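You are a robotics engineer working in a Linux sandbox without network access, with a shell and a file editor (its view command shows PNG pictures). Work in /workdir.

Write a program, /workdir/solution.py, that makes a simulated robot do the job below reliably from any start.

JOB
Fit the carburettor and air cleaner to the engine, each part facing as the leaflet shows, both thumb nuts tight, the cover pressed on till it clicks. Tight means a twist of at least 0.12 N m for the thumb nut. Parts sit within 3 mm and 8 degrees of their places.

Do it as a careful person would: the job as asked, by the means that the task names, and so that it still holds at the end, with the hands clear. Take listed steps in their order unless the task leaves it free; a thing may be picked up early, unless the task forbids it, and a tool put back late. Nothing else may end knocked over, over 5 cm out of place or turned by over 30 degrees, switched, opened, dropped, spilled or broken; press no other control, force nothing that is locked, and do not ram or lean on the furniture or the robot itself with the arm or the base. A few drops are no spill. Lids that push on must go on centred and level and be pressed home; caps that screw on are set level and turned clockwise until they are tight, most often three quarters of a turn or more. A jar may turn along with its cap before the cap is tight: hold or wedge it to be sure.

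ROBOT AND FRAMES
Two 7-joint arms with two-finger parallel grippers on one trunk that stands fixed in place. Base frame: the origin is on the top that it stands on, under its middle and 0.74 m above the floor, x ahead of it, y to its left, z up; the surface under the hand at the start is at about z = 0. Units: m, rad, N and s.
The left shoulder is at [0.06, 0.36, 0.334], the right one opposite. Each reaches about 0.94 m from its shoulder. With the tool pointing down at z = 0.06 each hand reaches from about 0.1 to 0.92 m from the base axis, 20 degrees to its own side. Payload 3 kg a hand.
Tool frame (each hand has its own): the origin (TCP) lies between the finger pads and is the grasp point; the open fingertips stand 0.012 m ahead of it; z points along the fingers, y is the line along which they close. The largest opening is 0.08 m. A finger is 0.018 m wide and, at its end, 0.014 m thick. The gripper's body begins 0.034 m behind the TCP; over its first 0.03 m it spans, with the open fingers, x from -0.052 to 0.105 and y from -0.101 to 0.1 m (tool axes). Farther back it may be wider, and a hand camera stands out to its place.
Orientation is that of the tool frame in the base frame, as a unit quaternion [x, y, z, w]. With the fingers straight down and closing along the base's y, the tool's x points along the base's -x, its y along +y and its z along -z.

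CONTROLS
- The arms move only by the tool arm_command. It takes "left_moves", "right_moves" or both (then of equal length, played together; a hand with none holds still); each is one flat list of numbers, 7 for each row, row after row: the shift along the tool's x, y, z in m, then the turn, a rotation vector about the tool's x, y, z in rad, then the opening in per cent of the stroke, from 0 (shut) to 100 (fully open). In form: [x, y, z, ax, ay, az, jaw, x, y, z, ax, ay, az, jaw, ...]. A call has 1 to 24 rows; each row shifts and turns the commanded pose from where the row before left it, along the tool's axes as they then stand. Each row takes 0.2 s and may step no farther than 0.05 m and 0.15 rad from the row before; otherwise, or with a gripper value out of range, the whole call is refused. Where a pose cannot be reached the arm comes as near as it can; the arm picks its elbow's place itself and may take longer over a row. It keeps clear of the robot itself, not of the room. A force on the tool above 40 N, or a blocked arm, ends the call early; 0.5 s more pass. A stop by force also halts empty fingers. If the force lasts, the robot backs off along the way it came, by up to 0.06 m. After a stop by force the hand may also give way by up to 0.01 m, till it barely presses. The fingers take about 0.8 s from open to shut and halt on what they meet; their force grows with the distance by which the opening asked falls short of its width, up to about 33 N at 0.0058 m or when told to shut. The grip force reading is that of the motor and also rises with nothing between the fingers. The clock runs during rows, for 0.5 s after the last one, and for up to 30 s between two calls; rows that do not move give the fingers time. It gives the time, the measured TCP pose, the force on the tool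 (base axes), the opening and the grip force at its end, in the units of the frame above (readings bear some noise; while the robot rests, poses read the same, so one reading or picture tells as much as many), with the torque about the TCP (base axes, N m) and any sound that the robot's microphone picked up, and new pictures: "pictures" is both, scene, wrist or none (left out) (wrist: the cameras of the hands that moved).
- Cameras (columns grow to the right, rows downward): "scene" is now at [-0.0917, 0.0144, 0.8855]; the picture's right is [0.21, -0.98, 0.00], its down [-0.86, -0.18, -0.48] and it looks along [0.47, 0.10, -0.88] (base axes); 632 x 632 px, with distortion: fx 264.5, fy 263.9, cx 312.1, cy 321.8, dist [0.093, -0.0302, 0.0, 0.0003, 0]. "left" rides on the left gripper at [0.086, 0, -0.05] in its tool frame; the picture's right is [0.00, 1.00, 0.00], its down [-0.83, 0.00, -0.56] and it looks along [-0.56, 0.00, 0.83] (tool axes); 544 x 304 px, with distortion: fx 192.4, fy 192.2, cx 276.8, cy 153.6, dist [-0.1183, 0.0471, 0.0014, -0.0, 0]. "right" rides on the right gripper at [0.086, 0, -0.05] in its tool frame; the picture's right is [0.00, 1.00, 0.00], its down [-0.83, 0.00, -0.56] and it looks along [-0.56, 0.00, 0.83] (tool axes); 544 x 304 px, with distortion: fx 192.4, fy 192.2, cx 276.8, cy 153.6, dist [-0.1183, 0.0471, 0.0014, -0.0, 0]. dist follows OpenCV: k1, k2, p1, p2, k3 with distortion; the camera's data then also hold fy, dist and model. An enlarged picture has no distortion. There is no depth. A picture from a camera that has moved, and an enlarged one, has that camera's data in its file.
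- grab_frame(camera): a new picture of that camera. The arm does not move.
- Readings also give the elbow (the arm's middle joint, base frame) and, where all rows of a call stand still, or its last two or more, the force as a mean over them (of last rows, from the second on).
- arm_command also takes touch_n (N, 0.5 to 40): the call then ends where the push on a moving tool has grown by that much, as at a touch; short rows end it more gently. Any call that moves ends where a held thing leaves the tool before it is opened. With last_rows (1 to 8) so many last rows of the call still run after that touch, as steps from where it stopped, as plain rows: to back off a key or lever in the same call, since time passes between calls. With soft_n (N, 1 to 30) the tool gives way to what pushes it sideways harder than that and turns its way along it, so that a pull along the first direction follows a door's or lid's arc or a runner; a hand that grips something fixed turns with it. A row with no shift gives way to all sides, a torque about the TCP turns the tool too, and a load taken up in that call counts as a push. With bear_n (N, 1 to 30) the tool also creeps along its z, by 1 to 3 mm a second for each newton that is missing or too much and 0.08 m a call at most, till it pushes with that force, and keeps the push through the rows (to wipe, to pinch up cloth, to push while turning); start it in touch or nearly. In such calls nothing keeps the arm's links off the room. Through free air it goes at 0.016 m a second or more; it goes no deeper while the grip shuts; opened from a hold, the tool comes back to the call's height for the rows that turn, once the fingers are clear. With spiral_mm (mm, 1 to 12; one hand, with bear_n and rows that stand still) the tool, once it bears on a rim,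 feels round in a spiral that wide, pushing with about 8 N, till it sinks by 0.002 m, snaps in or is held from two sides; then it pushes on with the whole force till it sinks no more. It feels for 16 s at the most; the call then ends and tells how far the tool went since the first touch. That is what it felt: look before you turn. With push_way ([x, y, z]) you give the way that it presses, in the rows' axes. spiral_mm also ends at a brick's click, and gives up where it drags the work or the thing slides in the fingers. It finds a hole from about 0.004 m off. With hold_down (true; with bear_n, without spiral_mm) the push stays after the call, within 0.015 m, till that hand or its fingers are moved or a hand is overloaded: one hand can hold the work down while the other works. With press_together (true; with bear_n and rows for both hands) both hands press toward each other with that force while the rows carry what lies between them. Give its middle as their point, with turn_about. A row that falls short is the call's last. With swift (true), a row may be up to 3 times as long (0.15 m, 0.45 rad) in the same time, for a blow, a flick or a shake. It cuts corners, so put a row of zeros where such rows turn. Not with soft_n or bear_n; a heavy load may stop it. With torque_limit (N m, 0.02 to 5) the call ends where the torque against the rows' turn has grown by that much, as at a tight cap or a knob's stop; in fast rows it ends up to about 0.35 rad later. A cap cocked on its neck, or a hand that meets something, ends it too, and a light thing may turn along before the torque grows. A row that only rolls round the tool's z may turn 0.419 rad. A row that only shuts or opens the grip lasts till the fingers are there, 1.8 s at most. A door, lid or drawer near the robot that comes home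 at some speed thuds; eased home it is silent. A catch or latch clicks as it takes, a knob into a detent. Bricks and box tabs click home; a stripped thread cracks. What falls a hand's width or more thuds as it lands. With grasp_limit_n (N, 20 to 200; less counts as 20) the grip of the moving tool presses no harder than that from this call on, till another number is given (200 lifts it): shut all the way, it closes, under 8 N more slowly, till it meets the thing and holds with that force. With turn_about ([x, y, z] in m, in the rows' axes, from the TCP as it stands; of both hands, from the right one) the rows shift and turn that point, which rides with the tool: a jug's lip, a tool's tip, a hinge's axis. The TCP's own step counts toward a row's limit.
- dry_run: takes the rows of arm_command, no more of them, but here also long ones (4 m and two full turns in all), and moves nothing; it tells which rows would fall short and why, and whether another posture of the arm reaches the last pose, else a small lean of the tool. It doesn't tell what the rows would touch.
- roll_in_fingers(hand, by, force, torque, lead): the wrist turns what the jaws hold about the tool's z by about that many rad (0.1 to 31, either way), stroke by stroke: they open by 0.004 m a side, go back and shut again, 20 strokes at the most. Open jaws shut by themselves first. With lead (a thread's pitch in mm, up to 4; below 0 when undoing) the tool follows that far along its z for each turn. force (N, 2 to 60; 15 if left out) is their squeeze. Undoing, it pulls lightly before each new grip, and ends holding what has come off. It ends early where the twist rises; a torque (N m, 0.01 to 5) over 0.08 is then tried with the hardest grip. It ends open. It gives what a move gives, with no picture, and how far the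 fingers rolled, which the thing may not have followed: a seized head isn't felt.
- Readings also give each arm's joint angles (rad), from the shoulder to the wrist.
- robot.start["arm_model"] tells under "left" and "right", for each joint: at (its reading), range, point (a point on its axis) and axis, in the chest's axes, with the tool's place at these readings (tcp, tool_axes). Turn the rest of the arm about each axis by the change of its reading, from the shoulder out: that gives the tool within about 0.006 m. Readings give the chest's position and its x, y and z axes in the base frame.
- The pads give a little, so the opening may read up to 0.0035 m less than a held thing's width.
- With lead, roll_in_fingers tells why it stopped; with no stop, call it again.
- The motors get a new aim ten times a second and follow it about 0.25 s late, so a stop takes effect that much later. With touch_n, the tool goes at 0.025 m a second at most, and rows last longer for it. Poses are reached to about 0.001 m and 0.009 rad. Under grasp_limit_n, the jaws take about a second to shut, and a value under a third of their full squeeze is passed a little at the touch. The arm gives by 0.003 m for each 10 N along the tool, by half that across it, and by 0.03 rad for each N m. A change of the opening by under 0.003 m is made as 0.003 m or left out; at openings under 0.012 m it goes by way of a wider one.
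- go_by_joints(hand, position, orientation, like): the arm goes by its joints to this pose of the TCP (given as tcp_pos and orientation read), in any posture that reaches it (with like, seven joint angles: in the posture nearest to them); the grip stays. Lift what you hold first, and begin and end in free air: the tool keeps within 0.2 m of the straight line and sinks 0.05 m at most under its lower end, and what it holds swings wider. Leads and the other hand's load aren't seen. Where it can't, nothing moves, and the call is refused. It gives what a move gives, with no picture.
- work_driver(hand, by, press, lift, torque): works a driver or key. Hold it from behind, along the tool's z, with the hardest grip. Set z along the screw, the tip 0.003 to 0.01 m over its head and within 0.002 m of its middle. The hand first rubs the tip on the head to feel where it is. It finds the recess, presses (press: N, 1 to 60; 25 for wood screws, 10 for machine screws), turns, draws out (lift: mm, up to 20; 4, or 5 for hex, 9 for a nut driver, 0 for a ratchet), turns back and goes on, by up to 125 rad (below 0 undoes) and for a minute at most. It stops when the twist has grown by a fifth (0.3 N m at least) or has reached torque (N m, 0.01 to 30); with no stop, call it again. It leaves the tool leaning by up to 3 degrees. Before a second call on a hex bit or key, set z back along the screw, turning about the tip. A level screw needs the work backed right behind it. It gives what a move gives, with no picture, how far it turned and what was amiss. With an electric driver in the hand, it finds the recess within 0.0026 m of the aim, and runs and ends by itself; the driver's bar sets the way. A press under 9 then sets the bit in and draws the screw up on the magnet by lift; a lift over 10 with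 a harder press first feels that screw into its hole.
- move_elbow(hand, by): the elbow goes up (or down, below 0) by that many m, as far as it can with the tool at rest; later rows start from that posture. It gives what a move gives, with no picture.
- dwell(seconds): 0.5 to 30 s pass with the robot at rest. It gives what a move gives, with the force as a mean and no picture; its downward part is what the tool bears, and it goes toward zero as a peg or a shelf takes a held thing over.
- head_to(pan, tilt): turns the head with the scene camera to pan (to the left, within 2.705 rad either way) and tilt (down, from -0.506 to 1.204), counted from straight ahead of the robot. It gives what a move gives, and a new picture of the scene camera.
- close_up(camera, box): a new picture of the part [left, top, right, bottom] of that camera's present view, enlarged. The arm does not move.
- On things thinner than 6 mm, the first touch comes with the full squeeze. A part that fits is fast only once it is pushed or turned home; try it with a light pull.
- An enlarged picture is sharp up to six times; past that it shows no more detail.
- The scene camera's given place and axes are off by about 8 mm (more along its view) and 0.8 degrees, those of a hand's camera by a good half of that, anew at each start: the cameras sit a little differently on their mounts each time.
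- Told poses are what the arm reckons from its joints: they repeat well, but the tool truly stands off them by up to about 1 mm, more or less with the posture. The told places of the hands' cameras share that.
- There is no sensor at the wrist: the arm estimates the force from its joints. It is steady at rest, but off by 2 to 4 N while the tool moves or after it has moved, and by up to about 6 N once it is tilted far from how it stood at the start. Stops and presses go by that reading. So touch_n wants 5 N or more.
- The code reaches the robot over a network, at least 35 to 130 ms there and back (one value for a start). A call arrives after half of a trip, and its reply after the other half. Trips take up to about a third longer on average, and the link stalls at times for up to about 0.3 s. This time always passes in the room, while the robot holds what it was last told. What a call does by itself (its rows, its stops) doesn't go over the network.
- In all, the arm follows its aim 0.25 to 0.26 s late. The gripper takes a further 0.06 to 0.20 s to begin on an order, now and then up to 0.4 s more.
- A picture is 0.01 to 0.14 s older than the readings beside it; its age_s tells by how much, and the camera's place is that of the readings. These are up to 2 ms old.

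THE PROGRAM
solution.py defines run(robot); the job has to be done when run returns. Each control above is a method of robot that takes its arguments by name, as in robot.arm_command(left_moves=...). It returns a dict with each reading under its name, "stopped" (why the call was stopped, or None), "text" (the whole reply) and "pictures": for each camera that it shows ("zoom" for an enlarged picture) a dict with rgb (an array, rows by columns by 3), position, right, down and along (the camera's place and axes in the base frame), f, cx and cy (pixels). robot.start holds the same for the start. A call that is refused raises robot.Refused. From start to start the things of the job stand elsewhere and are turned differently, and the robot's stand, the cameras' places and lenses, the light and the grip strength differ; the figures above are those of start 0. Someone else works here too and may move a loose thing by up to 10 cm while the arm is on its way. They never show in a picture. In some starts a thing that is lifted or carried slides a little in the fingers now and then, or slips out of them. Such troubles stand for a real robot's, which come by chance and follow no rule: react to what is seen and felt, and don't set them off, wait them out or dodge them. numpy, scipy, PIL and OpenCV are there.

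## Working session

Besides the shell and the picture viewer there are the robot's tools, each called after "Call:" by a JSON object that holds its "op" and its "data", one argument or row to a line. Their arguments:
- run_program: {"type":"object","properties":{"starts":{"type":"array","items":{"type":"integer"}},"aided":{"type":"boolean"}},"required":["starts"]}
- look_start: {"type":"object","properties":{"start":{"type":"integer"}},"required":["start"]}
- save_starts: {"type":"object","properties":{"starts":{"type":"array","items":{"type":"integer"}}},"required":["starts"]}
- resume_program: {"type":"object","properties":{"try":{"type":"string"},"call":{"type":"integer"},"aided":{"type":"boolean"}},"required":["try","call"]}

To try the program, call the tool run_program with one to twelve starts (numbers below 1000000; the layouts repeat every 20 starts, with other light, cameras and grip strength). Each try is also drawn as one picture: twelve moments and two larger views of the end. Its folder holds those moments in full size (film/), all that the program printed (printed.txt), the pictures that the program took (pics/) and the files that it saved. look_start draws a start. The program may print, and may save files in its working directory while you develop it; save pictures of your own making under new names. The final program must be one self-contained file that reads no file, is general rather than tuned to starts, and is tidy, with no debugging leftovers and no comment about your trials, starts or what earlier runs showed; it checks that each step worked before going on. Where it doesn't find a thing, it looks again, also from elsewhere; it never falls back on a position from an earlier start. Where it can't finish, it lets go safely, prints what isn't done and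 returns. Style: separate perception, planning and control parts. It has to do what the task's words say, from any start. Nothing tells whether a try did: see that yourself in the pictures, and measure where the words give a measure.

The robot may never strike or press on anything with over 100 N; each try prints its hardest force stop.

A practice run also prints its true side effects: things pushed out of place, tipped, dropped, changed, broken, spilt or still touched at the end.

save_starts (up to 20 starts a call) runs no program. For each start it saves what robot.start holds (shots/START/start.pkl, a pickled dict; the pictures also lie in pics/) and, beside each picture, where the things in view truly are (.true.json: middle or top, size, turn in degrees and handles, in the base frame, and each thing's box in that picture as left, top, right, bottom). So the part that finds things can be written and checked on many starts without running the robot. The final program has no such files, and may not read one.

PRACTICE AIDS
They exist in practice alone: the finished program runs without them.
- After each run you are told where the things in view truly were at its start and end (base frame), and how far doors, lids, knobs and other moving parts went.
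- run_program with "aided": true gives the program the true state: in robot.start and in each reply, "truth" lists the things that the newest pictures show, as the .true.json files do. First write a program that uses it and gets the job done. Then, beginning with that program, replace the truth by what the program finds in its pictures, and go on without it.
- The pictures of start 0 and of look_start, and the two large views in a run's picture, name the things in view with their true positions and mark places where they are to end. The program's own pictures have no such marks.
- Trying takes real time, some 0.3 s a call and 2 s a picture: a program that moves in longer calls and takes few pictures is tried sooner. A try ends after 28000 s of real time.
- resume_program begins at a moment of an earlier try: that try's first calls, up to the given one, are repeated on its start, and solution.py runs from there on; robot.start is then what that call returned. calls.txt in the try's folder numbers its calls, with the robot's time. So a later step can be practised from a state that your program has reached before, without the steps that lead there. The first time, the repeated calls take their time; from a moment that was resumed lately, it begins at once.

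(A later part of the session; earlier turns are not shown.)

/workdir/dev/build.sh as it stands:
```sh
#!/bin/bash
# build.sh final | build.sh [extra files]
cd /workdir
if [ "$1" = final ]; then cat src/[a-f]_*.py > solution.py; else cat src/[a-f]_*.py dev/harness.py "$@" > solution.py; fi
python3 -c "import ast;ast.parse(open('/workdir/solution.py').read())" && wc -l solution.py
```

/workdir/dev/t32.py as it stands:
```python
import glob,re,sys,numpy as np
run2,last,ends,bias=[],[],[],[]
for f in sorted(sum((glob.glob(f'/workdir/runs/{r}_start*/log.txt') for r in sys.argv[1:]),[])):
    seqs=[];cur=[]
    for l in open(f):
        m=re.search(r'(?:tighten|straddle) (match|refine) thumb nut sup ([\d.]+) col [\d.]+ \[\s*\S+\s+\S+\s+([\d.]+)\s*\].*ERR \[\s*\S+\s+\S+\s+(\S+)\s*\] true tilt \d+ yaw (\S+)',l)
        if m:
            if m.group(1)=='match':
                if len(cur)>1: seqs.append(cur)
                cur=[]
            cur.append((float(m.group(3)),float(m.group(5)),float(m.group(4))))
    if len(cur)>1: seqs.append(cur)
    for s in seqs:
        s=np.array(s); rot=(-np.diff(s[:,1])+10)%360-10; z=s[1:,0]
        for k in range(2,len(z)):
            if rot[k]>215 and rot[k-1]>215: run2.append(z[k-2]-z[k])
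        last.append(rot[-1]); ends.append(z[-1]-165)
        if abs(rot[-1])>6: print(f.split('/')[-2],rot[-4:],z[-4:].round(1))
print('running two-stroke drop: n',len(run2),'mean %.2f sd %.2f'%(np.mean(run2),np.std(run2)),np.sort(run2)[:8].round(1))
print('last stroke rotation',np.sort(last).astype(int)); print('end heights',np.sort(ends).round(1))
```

Call:
{"op": "run_program", "data": {
  "starts": [141,142,143,144,145,146,147,148,149,150,151,152],
  "aided": true
}}

```text
start 141: the program ran to its end; ended at 596 s after 424 calls; force stops 1, the hardest at 43 N; side effects: none; picture: runs/029_start141/film.png
truly, at the start (base frame, m): intake gasket middle [0.29, 0.225, 0.02], turned -90.0 degrees; insulator block middle [0.211, 0.436, 0.014], turned -43.0 degrees; baffle plate middle [0.299, 0.415, 0.031], turned -90.0 degrees; intake gasket middle [0.37, 0.225, 0.02], turned -90.0 degrees; new carburettor middle [0.455, 0.32, 0.027], turned -156.0 degrees; filter base middle [0.437, -0.145, 0.017], turned -90.0 degrees; pleated element middle [0.516, -0.302, 0.026], turned -96.0 degrees; pre-filter sleeve middle [0.288, -0.14, 0.025], turned -90.0 degrees; thumb nut middle [0.382, 0.365, 0.019], turned 5.0 degrees; thumb nut middle [0.185, 0.073, 0.009], turned 144.0 degrees; filter cover middle [0.271, -0.307, 0.038], turned -143.0 degrees; intake leaflet middle [0.645, 0.05, 0.133], turned -90.0 degrees; short engine middle [0.375, 0.055, 0.09], turned -90.0 degrees; towel middle [0.338, 0.604, 0.022], its own corners [[0.307, 0.686, 0.003], [0.23, 0.609, 0.008], [0.449, 0.548, 0.003], [0.395, 0.674, 0.021]], 25% lying open
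truly, at the end (base frame, m): intake gasket middle [0.375, 0.05, 0.118], turned -90.0 degrees; new carburettor middle [0.369, 0.052, 0.136], turned -90.0 degrees; filter base middle [0.375, 0.05, 0.16], turned -90.0 degrees; thumb nut middle [0.375, 0.072, 0.165], turned -90.0 degrees; filter cover middle [0.375, 0.05, 0.185], turned -54.0 degrees; short engine middle [0.375, 0.055, 0.09], turned -90.0 degrees; intake kit board middle [0.375, 0.05, 0.01], turned -90.0 degrees; intake leaflet middle [0.645, 0.05, 0.133], turned -90.0 degrees; towel middle [0.338, 0.604, 0.022], its own corners [[0.307, 0.686, 0.003], [0.23, 0.609, 0.008], [0.449, 0.548, 0.003], [0.395, 0.674, 0.021]], 25% lying open
insulator block: the insulator block had to be laid out afresh
filter element: stopped in row 6 (right hand): the held thing left the tool
The carburettor and the air cleaner are fitted.

start 142: the program ran to its end; ended at 615 s after 423 calls; force stops 1, the hardest at 45 N; side effects: none; picture: runs/029_start142/film.png
truly, at the start (base frame, m): intake gasket middle [0.29, 0.225, 0.02], turned -90.0 degrees; insulator block middle [0.217, 0.388, 0.015], turned 115.0 degrees; baffle plate middle [0.299, 0.415, 0.031], turned -90.0 degrees; intake gasket middle [0.37, 0.225, 0.02], turned -90.0 degrees; new carburettor middle [0.428, 0.365, 0.027], turned 95.0 degrees; filter base middle [0.437, -0.145, 0.017], turned -90.0 degrees; pleated element middle [0.462, -0.328, 0.026], turned 109.0 degrees; pre-filter sleeve middle [0.233, -0.131, 0.025], turned 93.0 degrees; thumb nut middle [0.286, 0.106, 0.019], turned -172.0 degrees; thumb nut middle [0.229, -0.039, 0.019], turned -91.0 degrees; filter cover middle [0.254, -0.317, 0.037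], turned 65.0 degrees; intake leaflet middle [0.648, 0.048, 0.133], turned -92.0 degrees; short engine middle [0.375, 0.055, 0.09], turned -90.0 degrees
truly, at the end (base frame, m): intake gasket middle [0.376, 0.05, 0.099], turned -90.0 degrees; baffle plate middle [0.375, 0.05, 0.128], turned -89.0 degrees; intake gasket middle [0.376, 0.05, 0.118], turned -90.0 degrees; new carburettor middle [0.368, 0.053, 0.136], turned -90.0 degrees; filter base middle [0.375, 0.051, 0.16], turned -90.0 degrees; pleated element middle [0.376, 0.051, 0.173], turned 157.0 degrees; thumb nut middle [0.375, 0.028, 0.165], turned -83.0 degrees; filter cover middle [0.375, 0.051, 0.185], turned 148.0 degrees; short engine middle [0.375, 0.055, 0.09], turned -90.0 degrees; intake kit board middle [0.375, 0.05, 0.01], turned -90.0 degrees; intake leaflet middle [0.648, 0.048, 0.133], turned -92.0 degrees; towel middle [0.338, 0.604, 0.022], its own corners [[0.307, 0.686, 0.003], [0.23, 0.609, 0.008], [0.449, 0.548, 0.003], [0.395, 0.674, 0.021]], 25% lying open
insulator block: the insulator block had to be laid out afresh
thumb nut: it lies otherwise than it seemed
filter cover: the arm fell short
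The carburettor and the air cleaner are fitted.

start 143: the program ran to its end; ended at 563 s after 418 calls; force stops 1, the hardest at 45 N; side effects: none; picture: runs/029_start143/film.png
truly, at the start (base frame, m): intake gasket middle [0.29, 0.225, 0.02], turned -90.0 degrees; insulator block middle [0.195, 0.28, 0.013], turned -2.0 degrees; baffle plate middle [0.299, 0.415, 0.031], turned -90.0 degrees; intake gasket middle [0.37, 0.225, 0.02], turned -90.0 degrees; new carburettor middle [0.421, 0.385, 0.027], turned 103.0 degrees; filter base middle [0.437, -0.145, 0.017], turned -90.0 degrees; pleated element middle [0.466, -0.354, 0.026], turned 103.0 degrees; pre-filter sleeve middle [0.288, -0.14, 0.025], turned -90.0 degrees; thumb nut middle [0.262, 0.11, 0.019], turned -90.0 degrees; thumb nut middle [0.201, -0.115, 0.009], turned -100.0 degrees; filter cover middle [0.295, -0.314, 0.038], turned -165.0 degrees; intake leaflet middle [0.646, 0.049, 0.133], turned -89.0 degrees; short engine middle [0.375, 0.055, 0.09], turned -90.0 degrees; intake kit board middle [0.375, 0.05, 0.01], turned -90.0 degrees
truly, at the end (base frame, m): intake gasket middle [0.376, 0.05, 0.118], turned -90.0 degrees; baffle plate middle [0.375, 0.049, 0.128], turned -90.0 degrees; intake gasket middle [0.375, 0.05, 0.099], turned -90.0 degrees; new carburettor middle [0.369, 0.052, 0.136], turned -90.0 degrees; filter base middle [0.376, 0.05, 0.16], turned -90.0 degrees; pleated element middle [0.376, 0.05, 0.173], turned 145.0 degrees; pre-filter sleeve middle [0.376, 0.05, 0.172], turned -91.0 degrees; filter cover middle [0.376, 0.05, 0.185], turned -74.0 degrees; short engine middle [0.375, 0.055, 0.09], turned -90.0 degrees; intake kit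 board middle [0.375, 0.05, 0.01], turned -90.0 degrees; intake leaflet middle [0.646, 0.049, 0.133], turned -89.0 degrees; towel middle [0.338, 0.604, 0.022], its own corners [[0.307, 0.686, 0.003], [0.23, 0.609, 0.008], [0.449, 0.548, 0.003], [0.395, 0.674, 0.021]], 25% lying open
insulator block: the insulator block had to be laid out afresh
The carburettor and the air cleaner are fitted.

start 144: the program ran to its end; ended at 558 s after 409 calls; force stops 1, the hardest at 45 N; side effects: none; picture: runs/029_start144/film.png
truly, at the start (base frame, m): intake gasket middle [0.29, 0.125, 0.02], turned -90.0 degrees; insulator block middle [0.22, 0.259, 0.016], turned -110.0 degrees; baffle plate middle [0.299, 0.315, 0.031], turned -90.0 degrees; intake gasket middle [0.37, 0.125, 0.02], turned -90.0 degrees; new carburettor middle [0.441, 0.238, 0.027], turned 149.0 degrees; filter base middle [0.437, -0.245, 0.017], turned -90.0 degrees; pleated element middle [0.471, -0.375, 0.026], turned 74.0 degrees; pre-filter sleeve middle [0.288, -0.24, 0.025], turned -90.0 degrees; thumb nut middle [0.33, 0.256, 0.019], turned 81.0 degrees; thumb nut middle [0.174, -0.205, 0.009], turned -173.0 degrees; filter cover middle [0.259, -0.398, 0.038], turned -136.0 degrees; intake leaflet middle [0.643, -0.029, 0.133], turned -91.0 degrees; towel middle [0.338, 0.504, 0.022], its own corners [[0.307, 0.586, 0.003], [0.23, 0.509, 0.008], [0.449, 0.448, 0.003], [0.395, 0.574, 0.021]], 25% lying open; short engine middle [0.375, -0.045, 0.09], turned -90.0 degrees
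truly, at the end (base frame, m): baffle plate middle [0.375, -0.051, 0.128], turned -90.0 degrees; intake gasket middle [0.376, -0.05, 0.099], turned -90.0 degrees; new carburettor middle [0.369, -0.048, 0.136], turned -90.0 degrees; filter base middle [0.376, -0.05, 0.16], turned -90.0 degrees; thumb nut middle [0.375, -0.028, 0.165], turned 21.0 degrees; filter cover middle [0.376, -0.05, 0.185], turned -91.0 degrees; short engine middle [0.375, -0.045, 0.09], turned -90.0 degrees; intake kit board middle [0.375, -0.05, 0.01], turned -90.0 degrees; intake leaflet middle [0.643, -0.029, 0.133], turned -91.0 degrees; towel middle [0.338, 0.504, 0.022], its own corners [[0.307, 0.586, 0.003], [0.23, 0.509, 0.008], [0.449, 0.448, 0.003], [0.395, 0.574, 0.021]], 25% lying open
insulator block: the insulator block had to be laid out afresh
The carburettor and the air cleaner are fitted.

start 145: the program ran to its end; ended at 561 s after 415 calls; force stops 1, the hardest at 44 N; side effects: none; picture: runs/029_start145/film.png
truly, at the start (base frame, m): intake gasket middle [0.29, 0.075, 0.02], turned -90.0 degrees; insulator block middle [0.22, 0.06, 0.017], turned -25.0 degrees; baffle plate middle [0.299, 0.265, 0.031], turned -90.0 degrees; intake gasket middle [0.37, 0.075, 0.02], turned -90.0 degrees; new carburettor middle [0.38, 0.163, 0.027], turned 158.0 degrees; filter base middle [0.437, -0.295, 0.017], turned -90.0 degrees; pleated element middle [0.5, -0.462, 0.026], turned -45.0 degrees; pre-filter sleeve middle [0.288, -0.29, 0.025], turned -90.0 degrees; thumb nut middle [0.256, -0.016, 0.019], turned 81.0 degrees; thumb nut middle [0.207, -0.146, 0.009], turned -154.0 degrees; filter cover middle [0.255, -0.476, 0.036], turned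 25.0 degrees; intake leaflet middle [0.644, -0.018, 0.133], turned -90.0 degrees
truly, at the end (base frame, m): filter base middle [0.376, -0.1, 0.16], turned -90.0 degrees; filter cover middle [0.376, -0.1, 0.185], turned 117.0 degrees; short engine middle [0.375, -0.095, 0.09], turned -90.0 degrees; intake kit board middle [0.375, -0.1, 0.01], turned -90.0 degrees; intake leaflet middle [0.644, -0.018, 0.133], turned -90.0 degrees; towel middle [0.338, 0.454, 0.022], its own corners [[0.307, 0.536, 0.003], [0.23, 0.459, 0.008], [0.449, 0.398, 0.003], [0.395, 0.524, 0.021]], 25% lying open
insulator block: it is no longer where it was
baffle plate: it is no longer where it was
The carburettor and the air cleaner are fitted.

start 146: the program ran to its end; ended at 574 s after 426 calls; force stops 1, the hardest at 42 N; side effects: none; picture: runs/029_start146/film.png
truly, at the start (base frame, m): intake gasket middle [0.29, 0.225, 0.02], turned -90.0 degrees; insulator block middle [0.168, 0.203, 0.008], turned 176.0 degrees; baffle plate middle [0.299, 0.415, 0.031], turned -90.0 degrees; intake gasket middle [0.37, 0.225, 0.02], turned -90.0 degrees; new carburettor middle [0.46, 0.392, 0.027], turned -107.0 degrees; filter base middle [0.437, -0.145, 0.017], turned -90.0 degrees; pleated element middle [0.503, -0.282, 0.026], turned 12.0 degrees; pre-filter sleeve middle [0.288, -0.14, 0.025], turned -90.0 degrees; thumb nut middle [0.442, 0.271, 0.019], turned 10.0 degrees; thumb nut middle [0.18, 0.026, 0.009], turned 162.0 degrees; filter cover middle [0.27, -0.319, 0.038], turned -19.0 degrees; intake leaflet middle [0.652, 0.042, 0.133], turned -89.0 degrees; short engine middle [0.375, 0.055, 0.09], turned -90.0 degrees; intake kit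 board middle [0.375, 0.05, 0.01], turned -90.0 degrees; towel middle [0.338, 0.604, 0.022], its own corners [[0.307, 0.686, 0.003], [0.23, 0.609, 0.008], [0.449, 0.548, 0.003], [0.395, 0.674, 0.021]], 25% lying open
truly, at the end (base frame, m): intake gasket middle [0.375, 0.05, 0.118], turned -90.0 degrees; new carburettor middle [0.369, 0.052, 0.136], turned -90.0 degrees; filter base middle [0.376, 0.05, 0.16], turned -90.0 degrees; pleated element middle [0.376, 0.05, 0.173], turned 57.0 degrees; thumb nut middle [0.375, 0.072, 0.165], turned -36.0 degrees; filter cover middle [0.376, 0.05, 0.185], turned 71.0 degrees; short engine middle [0.375, 0.055, 0.09], turned -90.0 degrees; intake kit board middle [0.375, 0.05, 0.01], turned -90.0 degrees; intake leaflet middle [0.652, 0.042, 0.133], turned -89.0 degrees; towel middle [0.338, 0.604, 0.022], its own corners [[0.307, 0.686, 0.003], [0.23, 0.609, 0.008], [0.449, 0.548, 0.003], [0.395, 0.674, 0.021]], 25% lying open
insulator block: it is no longer where it was
insulator block: the insulator block had to be laid out afresh
The carburettor and the air cleaner are fitted.

start 147: the program ran to its end; ended at 587 s after 431 calls; force stops 1, the hardest at 40 N; side effects: none; picture: runs/029_start147/film.png
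truly, at the start (base frame, m): intake gasket middle [0.29, 0.125, 0.02], turned -90.0 degrees; insulator block middle [0.21, 0.156, 0.014], turned 140.0 degrees; baffle plate middle [0.299, 0.315, 0.031], turned -90.0 degrees; intake gasket middle [0.37, 0.125, 0.02], turned -90.0 degrees; new carburettor middle [0.395, 0.346, 0.027], turned 25.0 degrees; filter base middle [0.437, -0.245, 0.017], turned -90.0 degrees; pleated element middle [0.489, -0.398, 0.026], turned 141.0 degrees; pre-filter sleeve middle [0.288, -0.24, 0.025], turned -90.0 degrees; thumb nut middle [0.33, 0.222, 0.019], turned -81.0 degrees; thumb nut middle [0.26, -0.151, 0.019], turned 40.0 degrees; filter cover middle [0.299, -0.407, 0.038], turned 83.0 degrees; intake leaflet middle [0.646, -0.044, 0.133], turned -88.0 degrees; short engine middle [0.375, -0.045, 0.09], turned -90.0 degrees; intake kit board middle [0.375, -0.05, 0.01], turned -90.0 degrees; towel middle [0.338, 0.504, 0.022], its own corners [[0.307, 0.586, 0.003], [0.23, 0.509, 0.008], [0.449, 0.448, 0.003], [0.395, 0.574, 0.021]], 25% lying open
truly, at the end (base frame, m): intake gasket middle [0.376, -0.05, 0.099], turned -90.0 degrees; new carburettor middle [0.368, -0.048, 0.136], turned -90.0 degrees; filter base middle [0.376, -0.05, 0.16], turned -90.0 degrees; filter cover middle [0.376, -0.05, 0.185], turned 175.0 degrees; short engine middle [0.375, -0.045, 0.09], turned -90.0 degrees; intake kit board middle [0.375, -0.05, 0.01], turned -90.0 degrees; intake leaflet middle [0.646, -0.044, 0.133], turned -88.0 degrees; towel middle [0.338, 0.504, 0.022], its own corners [[0.307, 0.586, 0.003], [0.23, 0.509, 0.008], [0.449, 0.448, 0.003], [0.395, 0.574, 0.021]], 25% lying open
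filter element: it is not in the fingers as it should be
filter element: it is not in the fingers as it should be
filter element: it needs a fresh grip
The carburettor and the air cleaner are fitted.

start 148: the program ran to its end; ended at 614 s after 433 calls; force stops 1, the hardest at 43 N; side effects: none; picture: runs/029_start148/film.png
truly, at the start (base frame, m): intake gasket middle [0.29, 0.225, 0.02], turned -90.0 degrees; baffle plate middle [0.299, 0.415, 0.031], turned -90.0 degrees; intake gasket middle [0.37, 0.225, 0.02], turned -90.0 degrees; new carburettor middle [0.475, 0.379, 0.027], turned 83.0 degrees; filter base middle [0.437, -0.145, 0.017], turned -90.0 degrees; pleated element middle [0.509, -0.349, 0.024], turned 54.0 degrees; pre-filter sleeve middle [0.288, -0.14, 0.025], turned -90.0 degrees; thumb nut middle [0.41, 0.362, 0.019], turned -158.0 degrees; thumb nut middle [0.208, 0.064, 0.009], turned 29.0 degrees; filter cover middle [0.256, -0.322, 0.037], turned 150.0 degrees; intake leaflet middle [0.641, 0.075, 0.133], turned -91.0 degrees; towel middle [0.338, 0.604, 0.022], its own corners [[0.307, 0.686, 0.003], [0.23, 0.609, 0.008], [0.449, 0.548, 0.003], [0.395, 0.674, 0.021]], 25% lying open; short engine middle [0.375, 0.055, 0.09], turned -90.0 degrees
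truly, at the end (base frame, m): intake gasket middle [0.375, 0.05, 0.099], turned -90.0 degrees; baffle plate middle [0.374, 0.05, 0.128], turned -90.0 degrees; intake gasket middle [0.375, 0.05, 0.118], turned -90.0 degrees; new carburettor middle [0.369, 0.053, 0.136], turned -90.0 degrees; filter base middle [0.375, 0.05, 0.16], turned -91.0 degrees; thumb nut middle [0.375, 0.072, 0.165], turned 152.0 degrees; filter cover middle [0.375, 0.05, 0.185], turned -114.0 degrees; short engine middle [0.375, 0.055, 0.09], turned -90.0 degrees; intake kit board middle [0.375, 0.05, 0.01], turned -90.0 degrees; intake leaflet middle [0.641, 0.075, 0.133], turned -91.0 degrees; towel middle [0.338, 0.604, 0.022], its own corners [[0.307, 0.686, 0.003], [0.23, 0.609, 0.008], [0.449, 0.548, 0.003], [0.395, 0.674, 0.021]], 25% lying open
insulator block: the insulator block had to be laid out afresh
thumb nut: stopped (right hand): the held thing left the tool
filter cover: it will not go home
The carburettor and the air cleaner are fitted.

start 149: the program ran to its end; ended at 577 s after 424 calls; force stops 0; side effects: none; picture: runs/029_start149/film.png
truly, at the start (base frame, m): intake gasket middle [0.29, 0.225, 0.02], turned -90.0 degrees; insulator block middle [0.214, 0.257, 0.015], turned -21.0 degrees; baffle plate middle [0.299, 0.415, 0.031], turned -90.0 degrees; intake gasket middle [0.37, 0.225, 0.02], turned -90.0 degrees; new carburettor middle [0.48, 0.317, 0.027], turned 7.0 degrees; filter base middle [0.437, -0.145, 0.017], turned -90.0 degrees; pleated element middle [0.521, -0.345, 0.023], turned -138.0 degrees; pre-filter sleeve middle [0.288, -0.14, 0.025], turned -90.0 degrees; thumb nut middle [0.234, 0.151, 0.019],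 turned -140.0 degrees; thumb nut middle [0.205, 0.017, 0.009], turned 17.0 degrees; filter cover middle [0.236, -0.322, 0.036], turned -93.0 degrees; intake leaflet middle [0.648, 0.045, 0.133], turned -90.0 degrees; short engine middle [0.375, 0.055, 0.09], turned -90.0 degrees
truly, at the end (base frame, m): intake gasket middle [0.375, 0.05, 0.099], turned -90.0 degrees; new carburettor middle [0.369, 0.053, 0.136], turned -90.0 degrees; filter base middle [0.376, 0.05, 0.16], turned -90.0 degrees; pleated element middle [0.376, 0.05, 0.173], turned -5.0 degrees; filter cover middle [0.376, 0.05, 0.185], turned -4.0 degrees; short engine middle [0.375, 0.055, 0.09], turned -90.0 degrees; intake kit board middle [0.375, 0.05, 0.01], turned -90.0 degrees; intake leaflet middle [0.648, 0.045, 0.133], turned -90.0 degrees; towel middle [0.338, 0.604, 0.022], its own corners [[0.307, 0.686, 0.003], [0.23, 0.609, 0.008], [0.449, 0.548, 0.003], [0.395, 0.674, 0.021]], 25% lying open
carburettor: it is no longer where it was
The carburettor and the air cleaner are fitted.

start 150: the program ran to its end; ended at 570 s after 410 calls; force stops 0; side effects: none; picture: runs/029_start150/film.png
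truly, at the start (base frame, m): intake gasket middle [0.29, 0.325, 0.02], turned -90.0 degrees; insulator block middle [0.247, 0.443, 0.018], turned -173.0 degrees; baffle plate middle [0.299, 0.515, 0.031], turned -90.0 degrees; intake gasket middle [0.37, 0.325, 0.02], turned -90.0 degrees; new carburettor middle [0.444, 0.398, 0.027], turned 71.0 degrees; filter base middle [0.457, -0.045, 0.017], turned 1.0 degrees; pleated element middle [0.457, -0.217, 0.026], turned -147.0 degrees; pre-filter sleeve middle [0.288, -0.04, 0.025], turned -90.0 degrees; thumb nut middle [0.272, 0.252, 0.019], turned -76.0 degrees; thumb nut middle [0.27, 0.16, 0.019], turned -115.0 degrees; filter cover middle [0.195, -0.211, 0.034], turned 136.0 degrees; intake leaflet middle [0.645, 0.227, 0.133], turned -90.0 degrees; short engine middle [0.375, 0.155, 0.09], turned -90.0 degrees; intake kit board middle [0.375, 0.15, 0.01], turned -90.0 degrees; towel middle [0.338, 0.704, 0.022], its own corners [[0.307, 0.786, 0.003], [0.23, 0.709, 0.008], [0.449, 0.648, 0.003], [0.395, 0.774, 0.021]], 25% lying open
truly, at the end (base frame, m): intake gasket middle [0.375, 0.149, 0.118], turned -90.0 degrees; insulator block middle [0.375, 0.15, 0.108], turned 89.0 degrees; baffle plate middle [0.374, 0.151, 0.128], turned -91.0 degrees; intake gasket middle [0.375, 0.15, 0.099], turned 89.0 degrees; new carburettor middle [0.369, 0.152, 0.136], turned -90.0 degrees; filter base middle [0.375, 0.151, 0.16], turned 90.0 degrees; thumb nut middle [0.375, 0.172, 0.165], turned 1.0 degrees; thumb nut middle [0.375, 0.128, 0.165], turned -38.0 degrees; filter cover middle [0.375, 0.151, 0.185], turned 94.0 degrees; short engine middle [0.375, 0.155, 0.09], turned -90.0 degrees; intake kit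 board middle [0.375, 0.15, 0.01], turned -90.0 degrees; intake leaflet middle [0.645, 0.227, 0.133], turned -90.0 degrees
pre-filter sleeve: it is no longer where it was
The carburettor and the air cleaner are fitted.

start 151: the program ran to its end; ended at 523 s after 389 calls; force stops 1, the hardest at 44 N; side effects: none; picture: runs/029_start151/film.png
truly, at the start (base frame, m): intake gasket middle [0.29, 0.225, 0.02], turned -90.0 degrees; insulator block middle [0.207, 0.229, 0.014], turned -132.0 degrees; baffle plate middle [0.299, 0.415, 0.031], turned -90.0 degrees; intake gasket middle [0.37, 0.225, 0.02], turned -90.0 degrees; new carburettor middle [0.427, 0.33, 0.027], turned -124.0 degrees; filter base middle [0.437, -0.145, 0.017], turned -90.0 degrees; pleated element middle [0.505, -0.339, 0.025], turned -142.0 degrees; pre-filter sleeve middle [0.288, -0.14, 0.025], turned -90.0 degrees; thumb nut middle [0.318, 0.314, 0.019], turned 118.0 degrees; thumb nut middle [0.175, -0.044, 0.009], turned -179.0 degrees; filter cover middle [0.301, -0.329, 0.038], turned -102.0 degrees; intake leaflet middle [0.648, 0.04, 0.133], turned -91.0 degrees; short engine middle [0.375, 0.055, 0.09], turned -90.0 degrees
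truly, at the end (base frame, m): new carburettor middle [0.369, 0.052, 0.136], turned -90.0 degrees; filter base middle [0.376, 0.05, 0.16], turned -90.0 degrees; filter cover middle [0.376, 0.05, 0.185], turned -13.0 degrees; short engine middle [0.375, 0.055, 0.09], turned -90.0 degrees; intake kit board middle [0.375, 0.05, 0.01], turned -90.0 degrees; intake leaflet middle [0.648, 0.04, 0.133], turned -91.0 degrees; towel middle [0.338, 0.604, 0.022], its own corners [[0.307, 0.686, 0.003], [0.23, 0.609, 0.008], [0.449, 0.548, 0.003], [0.395, 0.674, 0.021]], 25% lying open
The carburettor and the air cleaner are fitted.

start 152: the program ran to its end; ended at 599 s after 413 calls; force stops 1, the hardest at 42 N; side effects: none; picture: runs/029_start152/film.png
truly, at the start (base frame, m): intake gasket middle [0.29, 0.225, 0.02], turned -90.0 degrees; insulator block middle [0.172, 0.187, 0.008], turned -110.0 degrees; baffle plate middle [0.299, 0.415, 0.031], turned -90.0 degrees; intake gasket middle [0.37, 0.225, 0.02], turned -90.0 degrees; new carburettor middle [0.407, 0.397, 0.027], turned 162.0 degrees; filter base middle [0.437, -0.145, 0.017], turned -90.0 degrees; pleated element middle [0.438, -0.319, 0.026], turned 22.0 degrees; pre-filter sleeve middle [0.288, -0.14, 0.025], turned -90.0 degrees; thumb nut middle [0.375, 0.338, 0.019], turned -75.0 degrees; thumb nut middle [0.182, -0.015, 0.009], turned 108.0 degrees; filter cover middle [0.268, -0.282, 0.038], turned 12.0 degrees; intake leaflet middle [0.645, 0.085, 0.133], turned -92.0 degrees; short engine middle [0.375, 0.055, 0.09], turned -90.0 degrees; intake kit board middle [0.375, 0.05, 0.01], turned -90.0 degrees
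truly, at the end (base frame, m): baffle plate middle [0.375, 0.049, 0.128], turned -90.0 degrees; intake gasket middle [0.375, 0.05, 0.118], turned -90.0 degrees; new carburettor middle [0.369, 0.052, 0.136], turned -90.0 degrees; filter base middle [0.376, 0.05, 0.16], turned -90.0 degrees; thumb nut middle [0.375, 0.072, 0.165], turned 162.0 degrees; filter cover middle [0.376, 0.05, 0.185], turned 57.0 degrees; short engine middle [0.375, 0.055, 0.09], turned -90.0 degrees; intake kit board middle [0.375, 0.05, 0.01], turned -90.0 degrees; intake leaflet middle [0.645, 0.085, 0.133], turned -92.0 degrees
thumb nut: it is no longer where it was
The carburettor and the air cleaner are fitted.
```

```bash
cd /workdir; python3 dev/t32.py 029; python3 dev/t33.py 029; for r in 029_start149 029_start150 029_start148; do echo == $r; grep -n -E "=====|PRINT|heard" runs/$r/log.txt | tail -12 | cut -c1-260; done
```

```text
running two-stroke drop: n 168 mean 1.33 sd 0.13 [0.9 1.  1.  1.1 1.1 1.1 1.1 1.1]
last stroke rotation [0 0 0 0 0 0 0 0 0 0 0 1 1 1 1 1 1 1 1 1 1 1 1 1]
end heights [0.3 0.5 0.5 0.5 0.6 0.6 0.6 0.6 0.7 0.8 0.8 0.8 0.9 0.9 0.9 0.9 1.  1.
 1.  1.1 1.1 1.2 1.2 1.5]
('intake gasket', 118) 12 max |xyz| 1.0 tilt 0 yaw 0
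('intake gasket', 99) 12 max |xyz| 1.0 tilt 0 yaw 1
('insulator block', 107) 12 max |xyz| 1.4 tilt 0 yaw 1
('baffle plate', 127.5) 12 max |xyz| 1.5 tilt 0 yaw 1
('new carburettor', 136) 12 max |xyz| 1.1 tilt 0 yaw 0
('filter base', 160) 12 max |xyz| 1.0 tilt 0 yaw 1
('thumb nut', -1) 12 max |xyz| 0.0 tilt 0 yaw 0
('thumb nut', 1) 12 max |xyz| 0.0 tilt 0 yaw 0
('pleated element', 173) 12 max |xyz| 1.4 tilt 0 yaw 0
('pre-filter sleeve', 172) 12 max |xyz| 1.4 tilt 0 yaw 0
('filter cover', 185) 12 max |xyz| 1.0 tilt 0 yaw 0
== 029_start149
123: 106.6 ===== baffle plate cpu 8.2 real 163
159: 137.3 ===== gasket cpu 9.4 real 215
194: 167.6 ===== carburettor cpu 10.5 real 272
202: 179.1 PRINT carburettor: it is no longer where it was
247: 222.5 ===== filter base cpu 13.8 real 441
286: 254.2 ===== thumb nut cpu 15.7 real 508
350: 366.4 ===== thumb nut cpu 17.9 real 1114
435: 490.3 ===== filter element cpu 20.3 real 1559
468: 517.7 ===== pre-filter sleeve cpu 21.9 real 1597
502: 543.0 ===== filter cover cpu 23.8 real 1630
528: 573.8 #420 r arm 11 {'touch_n': 38.0} p [375.5  55.8 211.8] F [0.7 6.2 3.6] w 34.2 g 36 q [ 1.1  0.3 -0.1  1.9 -0.3  1.4 -0.4] heard: snap | stopped in row 10 (right hand): the force on the tool changed by as much as was asked; the commanded pose now lies
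534: 577.1 PRINT The carburettor and the air cleaner are fitted.
== 029_start150
125: 115.1 ===== baffle plate cpu 8.6 real 171
160: 142.3 ===== gasket cpu 9.7 real 220
196: 174.5 ===== carburettor cpu 10.7 real 268
232: 207.6 ===== filter base cpu 11.9 real 361
271: 238.5 ===== thumb nut cpu 13.7 real 436
335: 350.5 ===== thumb nut cpu 15.8 real 1144
397: 455.0 ===== filter element cpu 17.7 real 1539
428: 481.5 ===== pre-filter sleeve cpu 19.2 real 1578
435: 488.8 PRINT pre-filter sleeve: it is no longer where it was
475: 531.4 ===== filter cover cpu 22.4 real 1646
505: 566.4 #406 l arm 11 {'touch_n': 38.0} p [376.9 148.2 211. ] F [-1.1  1.9  0.6] w 35.0 g 30 q [ 0.6 -0.2  0.   2.6 -0.   0.9 -0.2] heard: snap | stopped in row 9 (left hand): the force on the tool changed by as much as was asked; the commanded pose now lie
511: 569.6 PRINT The carburettor and the air cleaner are fitted.
== 029_start148
216: 202.6 ===== carburettor cpu 12.4 real 321
251: 233.1 ===== filter base cpu 13.4 real 422
291: 266.7 ===== thumb nut cpu 15.4 real 507
306: 285.4 #236 r go_ 0  p [238.1  62.3 291.9] F [0.3 0.7 0. ] w 0.0 g 23 q [ 1.1 -0.2  0.   2.4  0.   0.9  0.9] heard: thud | stopped (right hand): the held thing left the tool; the commanded pose is now the measured one
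307: 285.4 PRINT thumb nut: stopped (right hand): the held thing left the tool
374: 401.6 ===== thumb nut cpu 18.6 real 1395
437: 507.8 ===== filter element cpu 20.8 real 1775
470: 541.0 ===== pre-filter sleeve cpu 22.4 real 1818
503: 568.3 ===== filter cover cpu 24.2 real 1859
538: 611.1 #430 r arm 17 {'touch_n': 38.0} p [375.4  50.2 225.3] F [-1.5 -0.2  1.7] w 9.9 g 0 q [ 0.9  0.1 -0.   2.3  0.   0.8 -0.7] heard: snap | stops so far: 1, the hardest at 43 N | stopped in row 17 (right hand): the force on the tool passed its limit at 
539: 611.1 PRINT filter cover: it will not go home
544: 613.7 PRINT The carburettor and the air cleaner are fitted.
```

```bash
cd /workdir && sed -n 520,546p runs/029_start148/log.txt | cut -c1-420; echo; grep -n -B6 -A8 "fell short" runs/029_start142/log.txt | cut -c1-330
```

```text
 589.0    v137 sight_load match filter cover sup 0.82 col 0.69 [375.5 150.4 274.9] tilt 0.2 yaw 89.4 ERR [-0.5  0.4 -0.1] true tilt 0 yaw -114.0
 589.0    v138 sight_engine match engine sup 0.78 col 0.71 [375.3  51.2  97.8] tilt 0.0 yaw -90.1 ERR [ 0.3  1.2 -0.2] true tilt 0 yaw -90.0
 591.8 #417 r arm 8  p [375.6  54.2 257.5] F [-0.5  1.2 -0.7] w 34.6 g 34 q [ 1.1  0.3 -0.1  1.9 -0.3  1.5 -0.5] 
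 591.8    v139 sight_load refine filter cover sup 0.82 col 0.64 [375.1  49.9 226.9] tilt 0.2 yaw 90.1 ERR [ 0.1 -0.1 -0.1] true tilt 0 yaw -114.0
 591.8    v139 sight_load match filter cover sup 0.82 col 0.64 [375.1  49.9 226.9] tilt 0.2 yaw 90.1 ERR [ 0.1 -0.1 -0.1] true tilt 0 yaw -114.0
 591.8    v139 sight_load refine filter cover sup 0.82 col 0.64 [375.1  49.9 226.9] tilt 0.2 yaw 89.9 ERR [ 0.1 -0.1 -0.1] true tilt 0 yaw -114.0
 592.8 #419 r arm 1  p [375.5  54.7 253.5] F [-0.5  0.6 -1. ] w 34.6 g 34 q [ 1.1  0.3 -0.1  1.9 -0.3  1.5 -0.5] 
 594.4 #420 r arm 5 {'touch_n': 11.0} p [375.4  54.7 242. ] F [-0.7 -1.1  0.2] w 34.6 g 34 q [ 1.1  0.3 -0.1  1.9 -0.3  1.4 -0.5] 
 596.5 #421 r arm 6 {'touch_n': 11.0} p [375.3  55.  216.8] F [-0.7 -0.3  1.2] w 34.6 g 34 q [ 1.1  0.3 -0.1  1.9 -0.3  1.4 -0.4] stopped in row 6 (right hand): the force on the tool changed by as much as was asked; the commanded pose now lies on the row's line, as far along as the tool got
 598.8 #422 r arm 11 {'touch_n': 38.0} p [375.   54.9 215.1] F [-0.7  0.6 -1.8] w 34.6 g 34 q [ 1.1  0.3 -0.   1.9 -0.3  1.4 -0.4] stopped in row 8 (right hand): the force on the tool changed by as much as was asked; the commanded pose now lies on the row's line, as far along as the tool got
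 600.0 #423 r arm 2  p [375.3  53.9 214.9] F [ 0.1 -0.1 -0.9] w 42.6 g 0 q [ 1.1  0.3 -0.1  1.9 -0.3  1.4 -0.4] 
 601.4 #424 r arm 4  p [375.9  55.  282.5] F [-0.2 -0.1 -1. ] w 42.6 g 0 q [ 1.1  0.3 -0.   1.8 -0.3  1.5 -0.5] 
 602.3 #425 r arm 1  p [375.9  54.8 313.7] F [-1.2  1.2  0. ] w 42.6 g 0 q [ 1.1  0.2 -0.   1.8 -0.3  1.6 -0.5] 
 602.3    v140 <genexpr> refine filter cover sup 0.99 col 0.96 [375.1  50.7 186.2] tilt 0.4 yaw -90.2 ERR [ 0.1 -0.3  0.2] true tilt 0 yaw -114.0
 602.3    v140 <genexpr> refine filter cover sup 0.99 col 0.96 [375.1  50.7 186.2] tilt 0.4 yaw -90.2 ERR [ 0.1 -0.3  0.2] true tilt 0 yaw -114.0
 604.3 #427 r go_ 0  p [375.6 111.4 284.2] F [-0.3 -0.7  0.2] w 42.6 g 0 q [ 1.   0.1 -0.   2.1 -0.   1.  -0.6] 
 605.7 #428 r arm 2  p [375.6 111.4 284.2] F [-0.3 -0.7  0.2] w 0.0 g 25 q [ 1.   0.1 -0.   2.1  0.   1.  -0.6] 
 607.1 #429 r arm 4  p [375.6  50.  284.3] F [-0.8  0.8 -0.7] w 0.0 g 25 q [ 0.9 -0.  -0.   2.2 -0.   0.9 -0.7] 
 611.1 #430 r arm 17 {'touch_n': 38.0} p [375.4  50.2 225.3] F [-1.5 -0.2  1.7] w 9.9 g 0 q [ 0.9  0.1 -0.   2.3  0.   0.8 -0.7] heard: snap | stops so far: 1, the hardest at 43 N | stopped in row 17 (right hand): the force on the tool passed its limit at 43 N (the readings are from after the stop); the commanded pose is now the measured one
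 611.1 PRINT filter cover: it will not go home
 612.5 #431 r arm 2  p [375.3  50.2 225.3] F [-1.  -0.4  0.6] w 17.9 g 0 q [ 0.9  0.1 -0.   2.3  0.   0.8 -0.7] stops so far: 1, the hardest at 43 N
 613.7 #432 r arm 3  p [374.8  50.9 284.5] F [-1.1  1.1 -0.7] w 17.9 g 0 q [ 0.9 -0.  -0.   2.2  0.   0.9 -0.7] stops so far: 1, the hardest at 43 N
 613.7    v141 <genexpr> refine filter cover sup 0.91 col 0.99 [374.4  50.8 184.5] tilt 0.3 yaw -90.4 ERR [-0.6  0.8 -0.5] true tilt 0 yaw -114.0
 613.7    v141 <genexpr> refine filter cover sup 0.91 col 0.99 [374.4  50.8 184.5] tilt 0.3 yaw -90.4 ERR [-0.6  0.8 -0.5] true tilt 0 yaw -114.0
 613.7 PRINT The carburettor and the air cleaner are fitted.
 613.7 END cpu 25.6 real 1940

490- 574.0    v129 close_in track filter cover sup 0.91 col 0.89 [ 253.  -317.    37.5] tilt 8.6 yaw 6.1 ERR [-1.  -0.   0.5] true tilt 9 yaw 65.0
491- 574.0    v129 <genexpr> refine filter cover sup 0.91 col 0.89 [ 253.1 -317.2   37.6] tilt 8.6 yaw 5.9 ERR [-0.9 -0.2  0.6] true tilt 9 yaw 65.0
492- 574.0    v129 <genexpr> refine filter cover sup 0.91 col 0.89 [ 253.1 -317.2   37.6] tilt 8.6 yaw 6.2 ERR [-0.9 -0.2  0.6] true tilt 9 yaw 65.0
493- 574.0    v129 close_in settle filter cover sup 0.91 col 0.89 [ 253.1 -317.2   37.6] tilt 8.6 yaw 5.9 ERR [-0.9 -0.2  0.6] true tilt 9 yaw 65.0
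494- 575.3 #395 r arm 2  p [ 259.2 -313.8   87.3] F [-0.6  1.6 -0.5] w 50.5 g 0 q [ 1.4 -0.5 -1.3  3.  -0.9  0.9  0.3] 
495- 576.7 #396 r arm 5 {'touch_n': 7.0} p [ 255.  -315.9   75.3] F [ 0.2  0.4 -0.1] w 50.5 g 0 q [ 1.4 -0.3 -1.3  3.  -0.8  0.8  0.2] right hand out of reach, approached as far as the arm can: row 4 (row 4: the arm would meet the robot's body; short by 0.004 m and 0.0 rad)
496: 576.7 PRINT filter cover: the arm fell short
497- 578.1 #397 r arm 4  p [ 278.6 -298.1  142.9] F [ 0.3  0.6 -1.7] w 50.5 g 0 q [ 1.2 -0.6 -1.   2.9 -0.7  1.1  0.2] 
498- 579.7 #398 r arm 5  p [ 378.  -270.8  300.6] F [-0.2 -1.  -1.2] w 50.5 g 0 q [ 1.3 -0.6 -0.9  2.5 -0.5  1.6  0.1] 
499- 579.7 PLAN filter cover right angle 0 relpitch 32 tilt 25 cost 2.51 [-1.  -0.7  1.   2.5  0.5  1.6 -0.5]
500- 584.5 #399 r go_ 0  p [ 385.2 -304.1  300.3] F [-0.2  1.2  1. ] w 50.5 g 0 q [-0.9 -0.6  1.   2.5  0.4  1.6 -0.4] 
501- 586.2 #401 r arm 5  p [ 287.  -320.8  140.6] F [ 0.3  1.4 -0.1] w 50.5 g 0 q [-0.8 -0.6  1.1  2.9  0.7  1.1 -0.5] 
502- 586.2    v130 close_in track filter cover sup 1.00 col 1.00 [ 253.7 -317.3   37.7] tilt 8.6 yaw 5.3 ERR [-0.3 -0.3  0.7] true tilt 9 yaw 65.0
503- 589.2 #403 r arm 11 {'touch_n': 11.0} p [ 265.  -319.3   90.5] F [-0.3 -0.4 -0.8] w 50.5 g 0 q [-0.9 -0.4  1.3  3.   0.7  0.9 -0.5] 
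504- 589.2    v131 close_in track filter cover sup 0.99 col 0.98 [ 253.5 -316.9   37.2] tilt 8.7 yaw 5.0 ERR [-0.5  0.1  0.2] true tilt 9 yaw 65.0
```

```bash
cd /workdir && cp -r src src_v8 && dev/build.sh final && grep -n -i -E "truth|pickle|open\(|start [0-9]|trial|debug|earlier run" solution.py | head -20; python3 -m pyflakes solution.py 2>&1 | head; sed -n 1,60p solution.py
```

```text
1904 solution.py
1341:    def open(self, opening):
1456:            self.hand.open(self.hand.opening + 8 * MM)
1472:            self.hand.open(self.load.grip.release)
1794:        hand.open(load.grip.release)
1818:        hand.open(load.grip.release)
1849:        hand.open(0.0)
python3.13: No module named pyflakes
"""Fit a carburettor and an air cleaner to a small engine.

The sections are: geometry, the catalogue of the kit, perception, planning,
control, and the job that ties them together. Poses are 4 x 4 matrices in
metres; the catalogue's dimensions are written in millimetres.
"""
from dataclasses import dataclass, field, replace
from functools import lru_cache, partial
from itertools import product
from typing import Callable

import cv2
import numpy as np
from numpy.lib.stride_tricks import sliding_window_view
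from scipy.optimize import least_squares
from scipy.spatial.transform import Rotation

MM = 1e-3
DEG = np.pi / 180


# =============================================================================
# Geometry
# =============================================================================

def frame(position=(0, 0, 0), rotation=None):
    pose = np.eye(4)
    pose[:3, 3] = position
    if rotation is not None:
        pose[:3, :3] = rotation
    return pose


def shift(x=0.0, y=0.0, z=0.0):
    return frame((x, y, z))


def turn(x=0.0, y=0.0, z=0.0):
    """The turn by the rotation vector (x, y, z)."""
    return frame(rotation=cv2.Rodrigues(np.array([x, y, z], float))[0])


def inverse(pose):
    return np.linalg.inv(pose)


def apply(pose, points):
    """Points (..., n, 3) carried by one pose or by a stack of poses."""
    return points @ np.swapaxes(pose[..., :3, :3], -1, -2) + pose[..., None, :3, 3]


def nudged(pose, step):
    """The pose shifted by step[:3] and turned about its own origin by step[3:]."""
    return frame(pose[:3, 3] + step[:3], turn(*step[3:])[:3, :3] @ pose[:3, :3])


def step_between(start, end):
    """The step that nudges one pose into another."""
    twist = Rotation.from_matrix(end[:3, :3] @ start[:3, :3].T).as_rotvec()
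    return np.r_[end[:3, 3] - start[:3, 3], twist]
```

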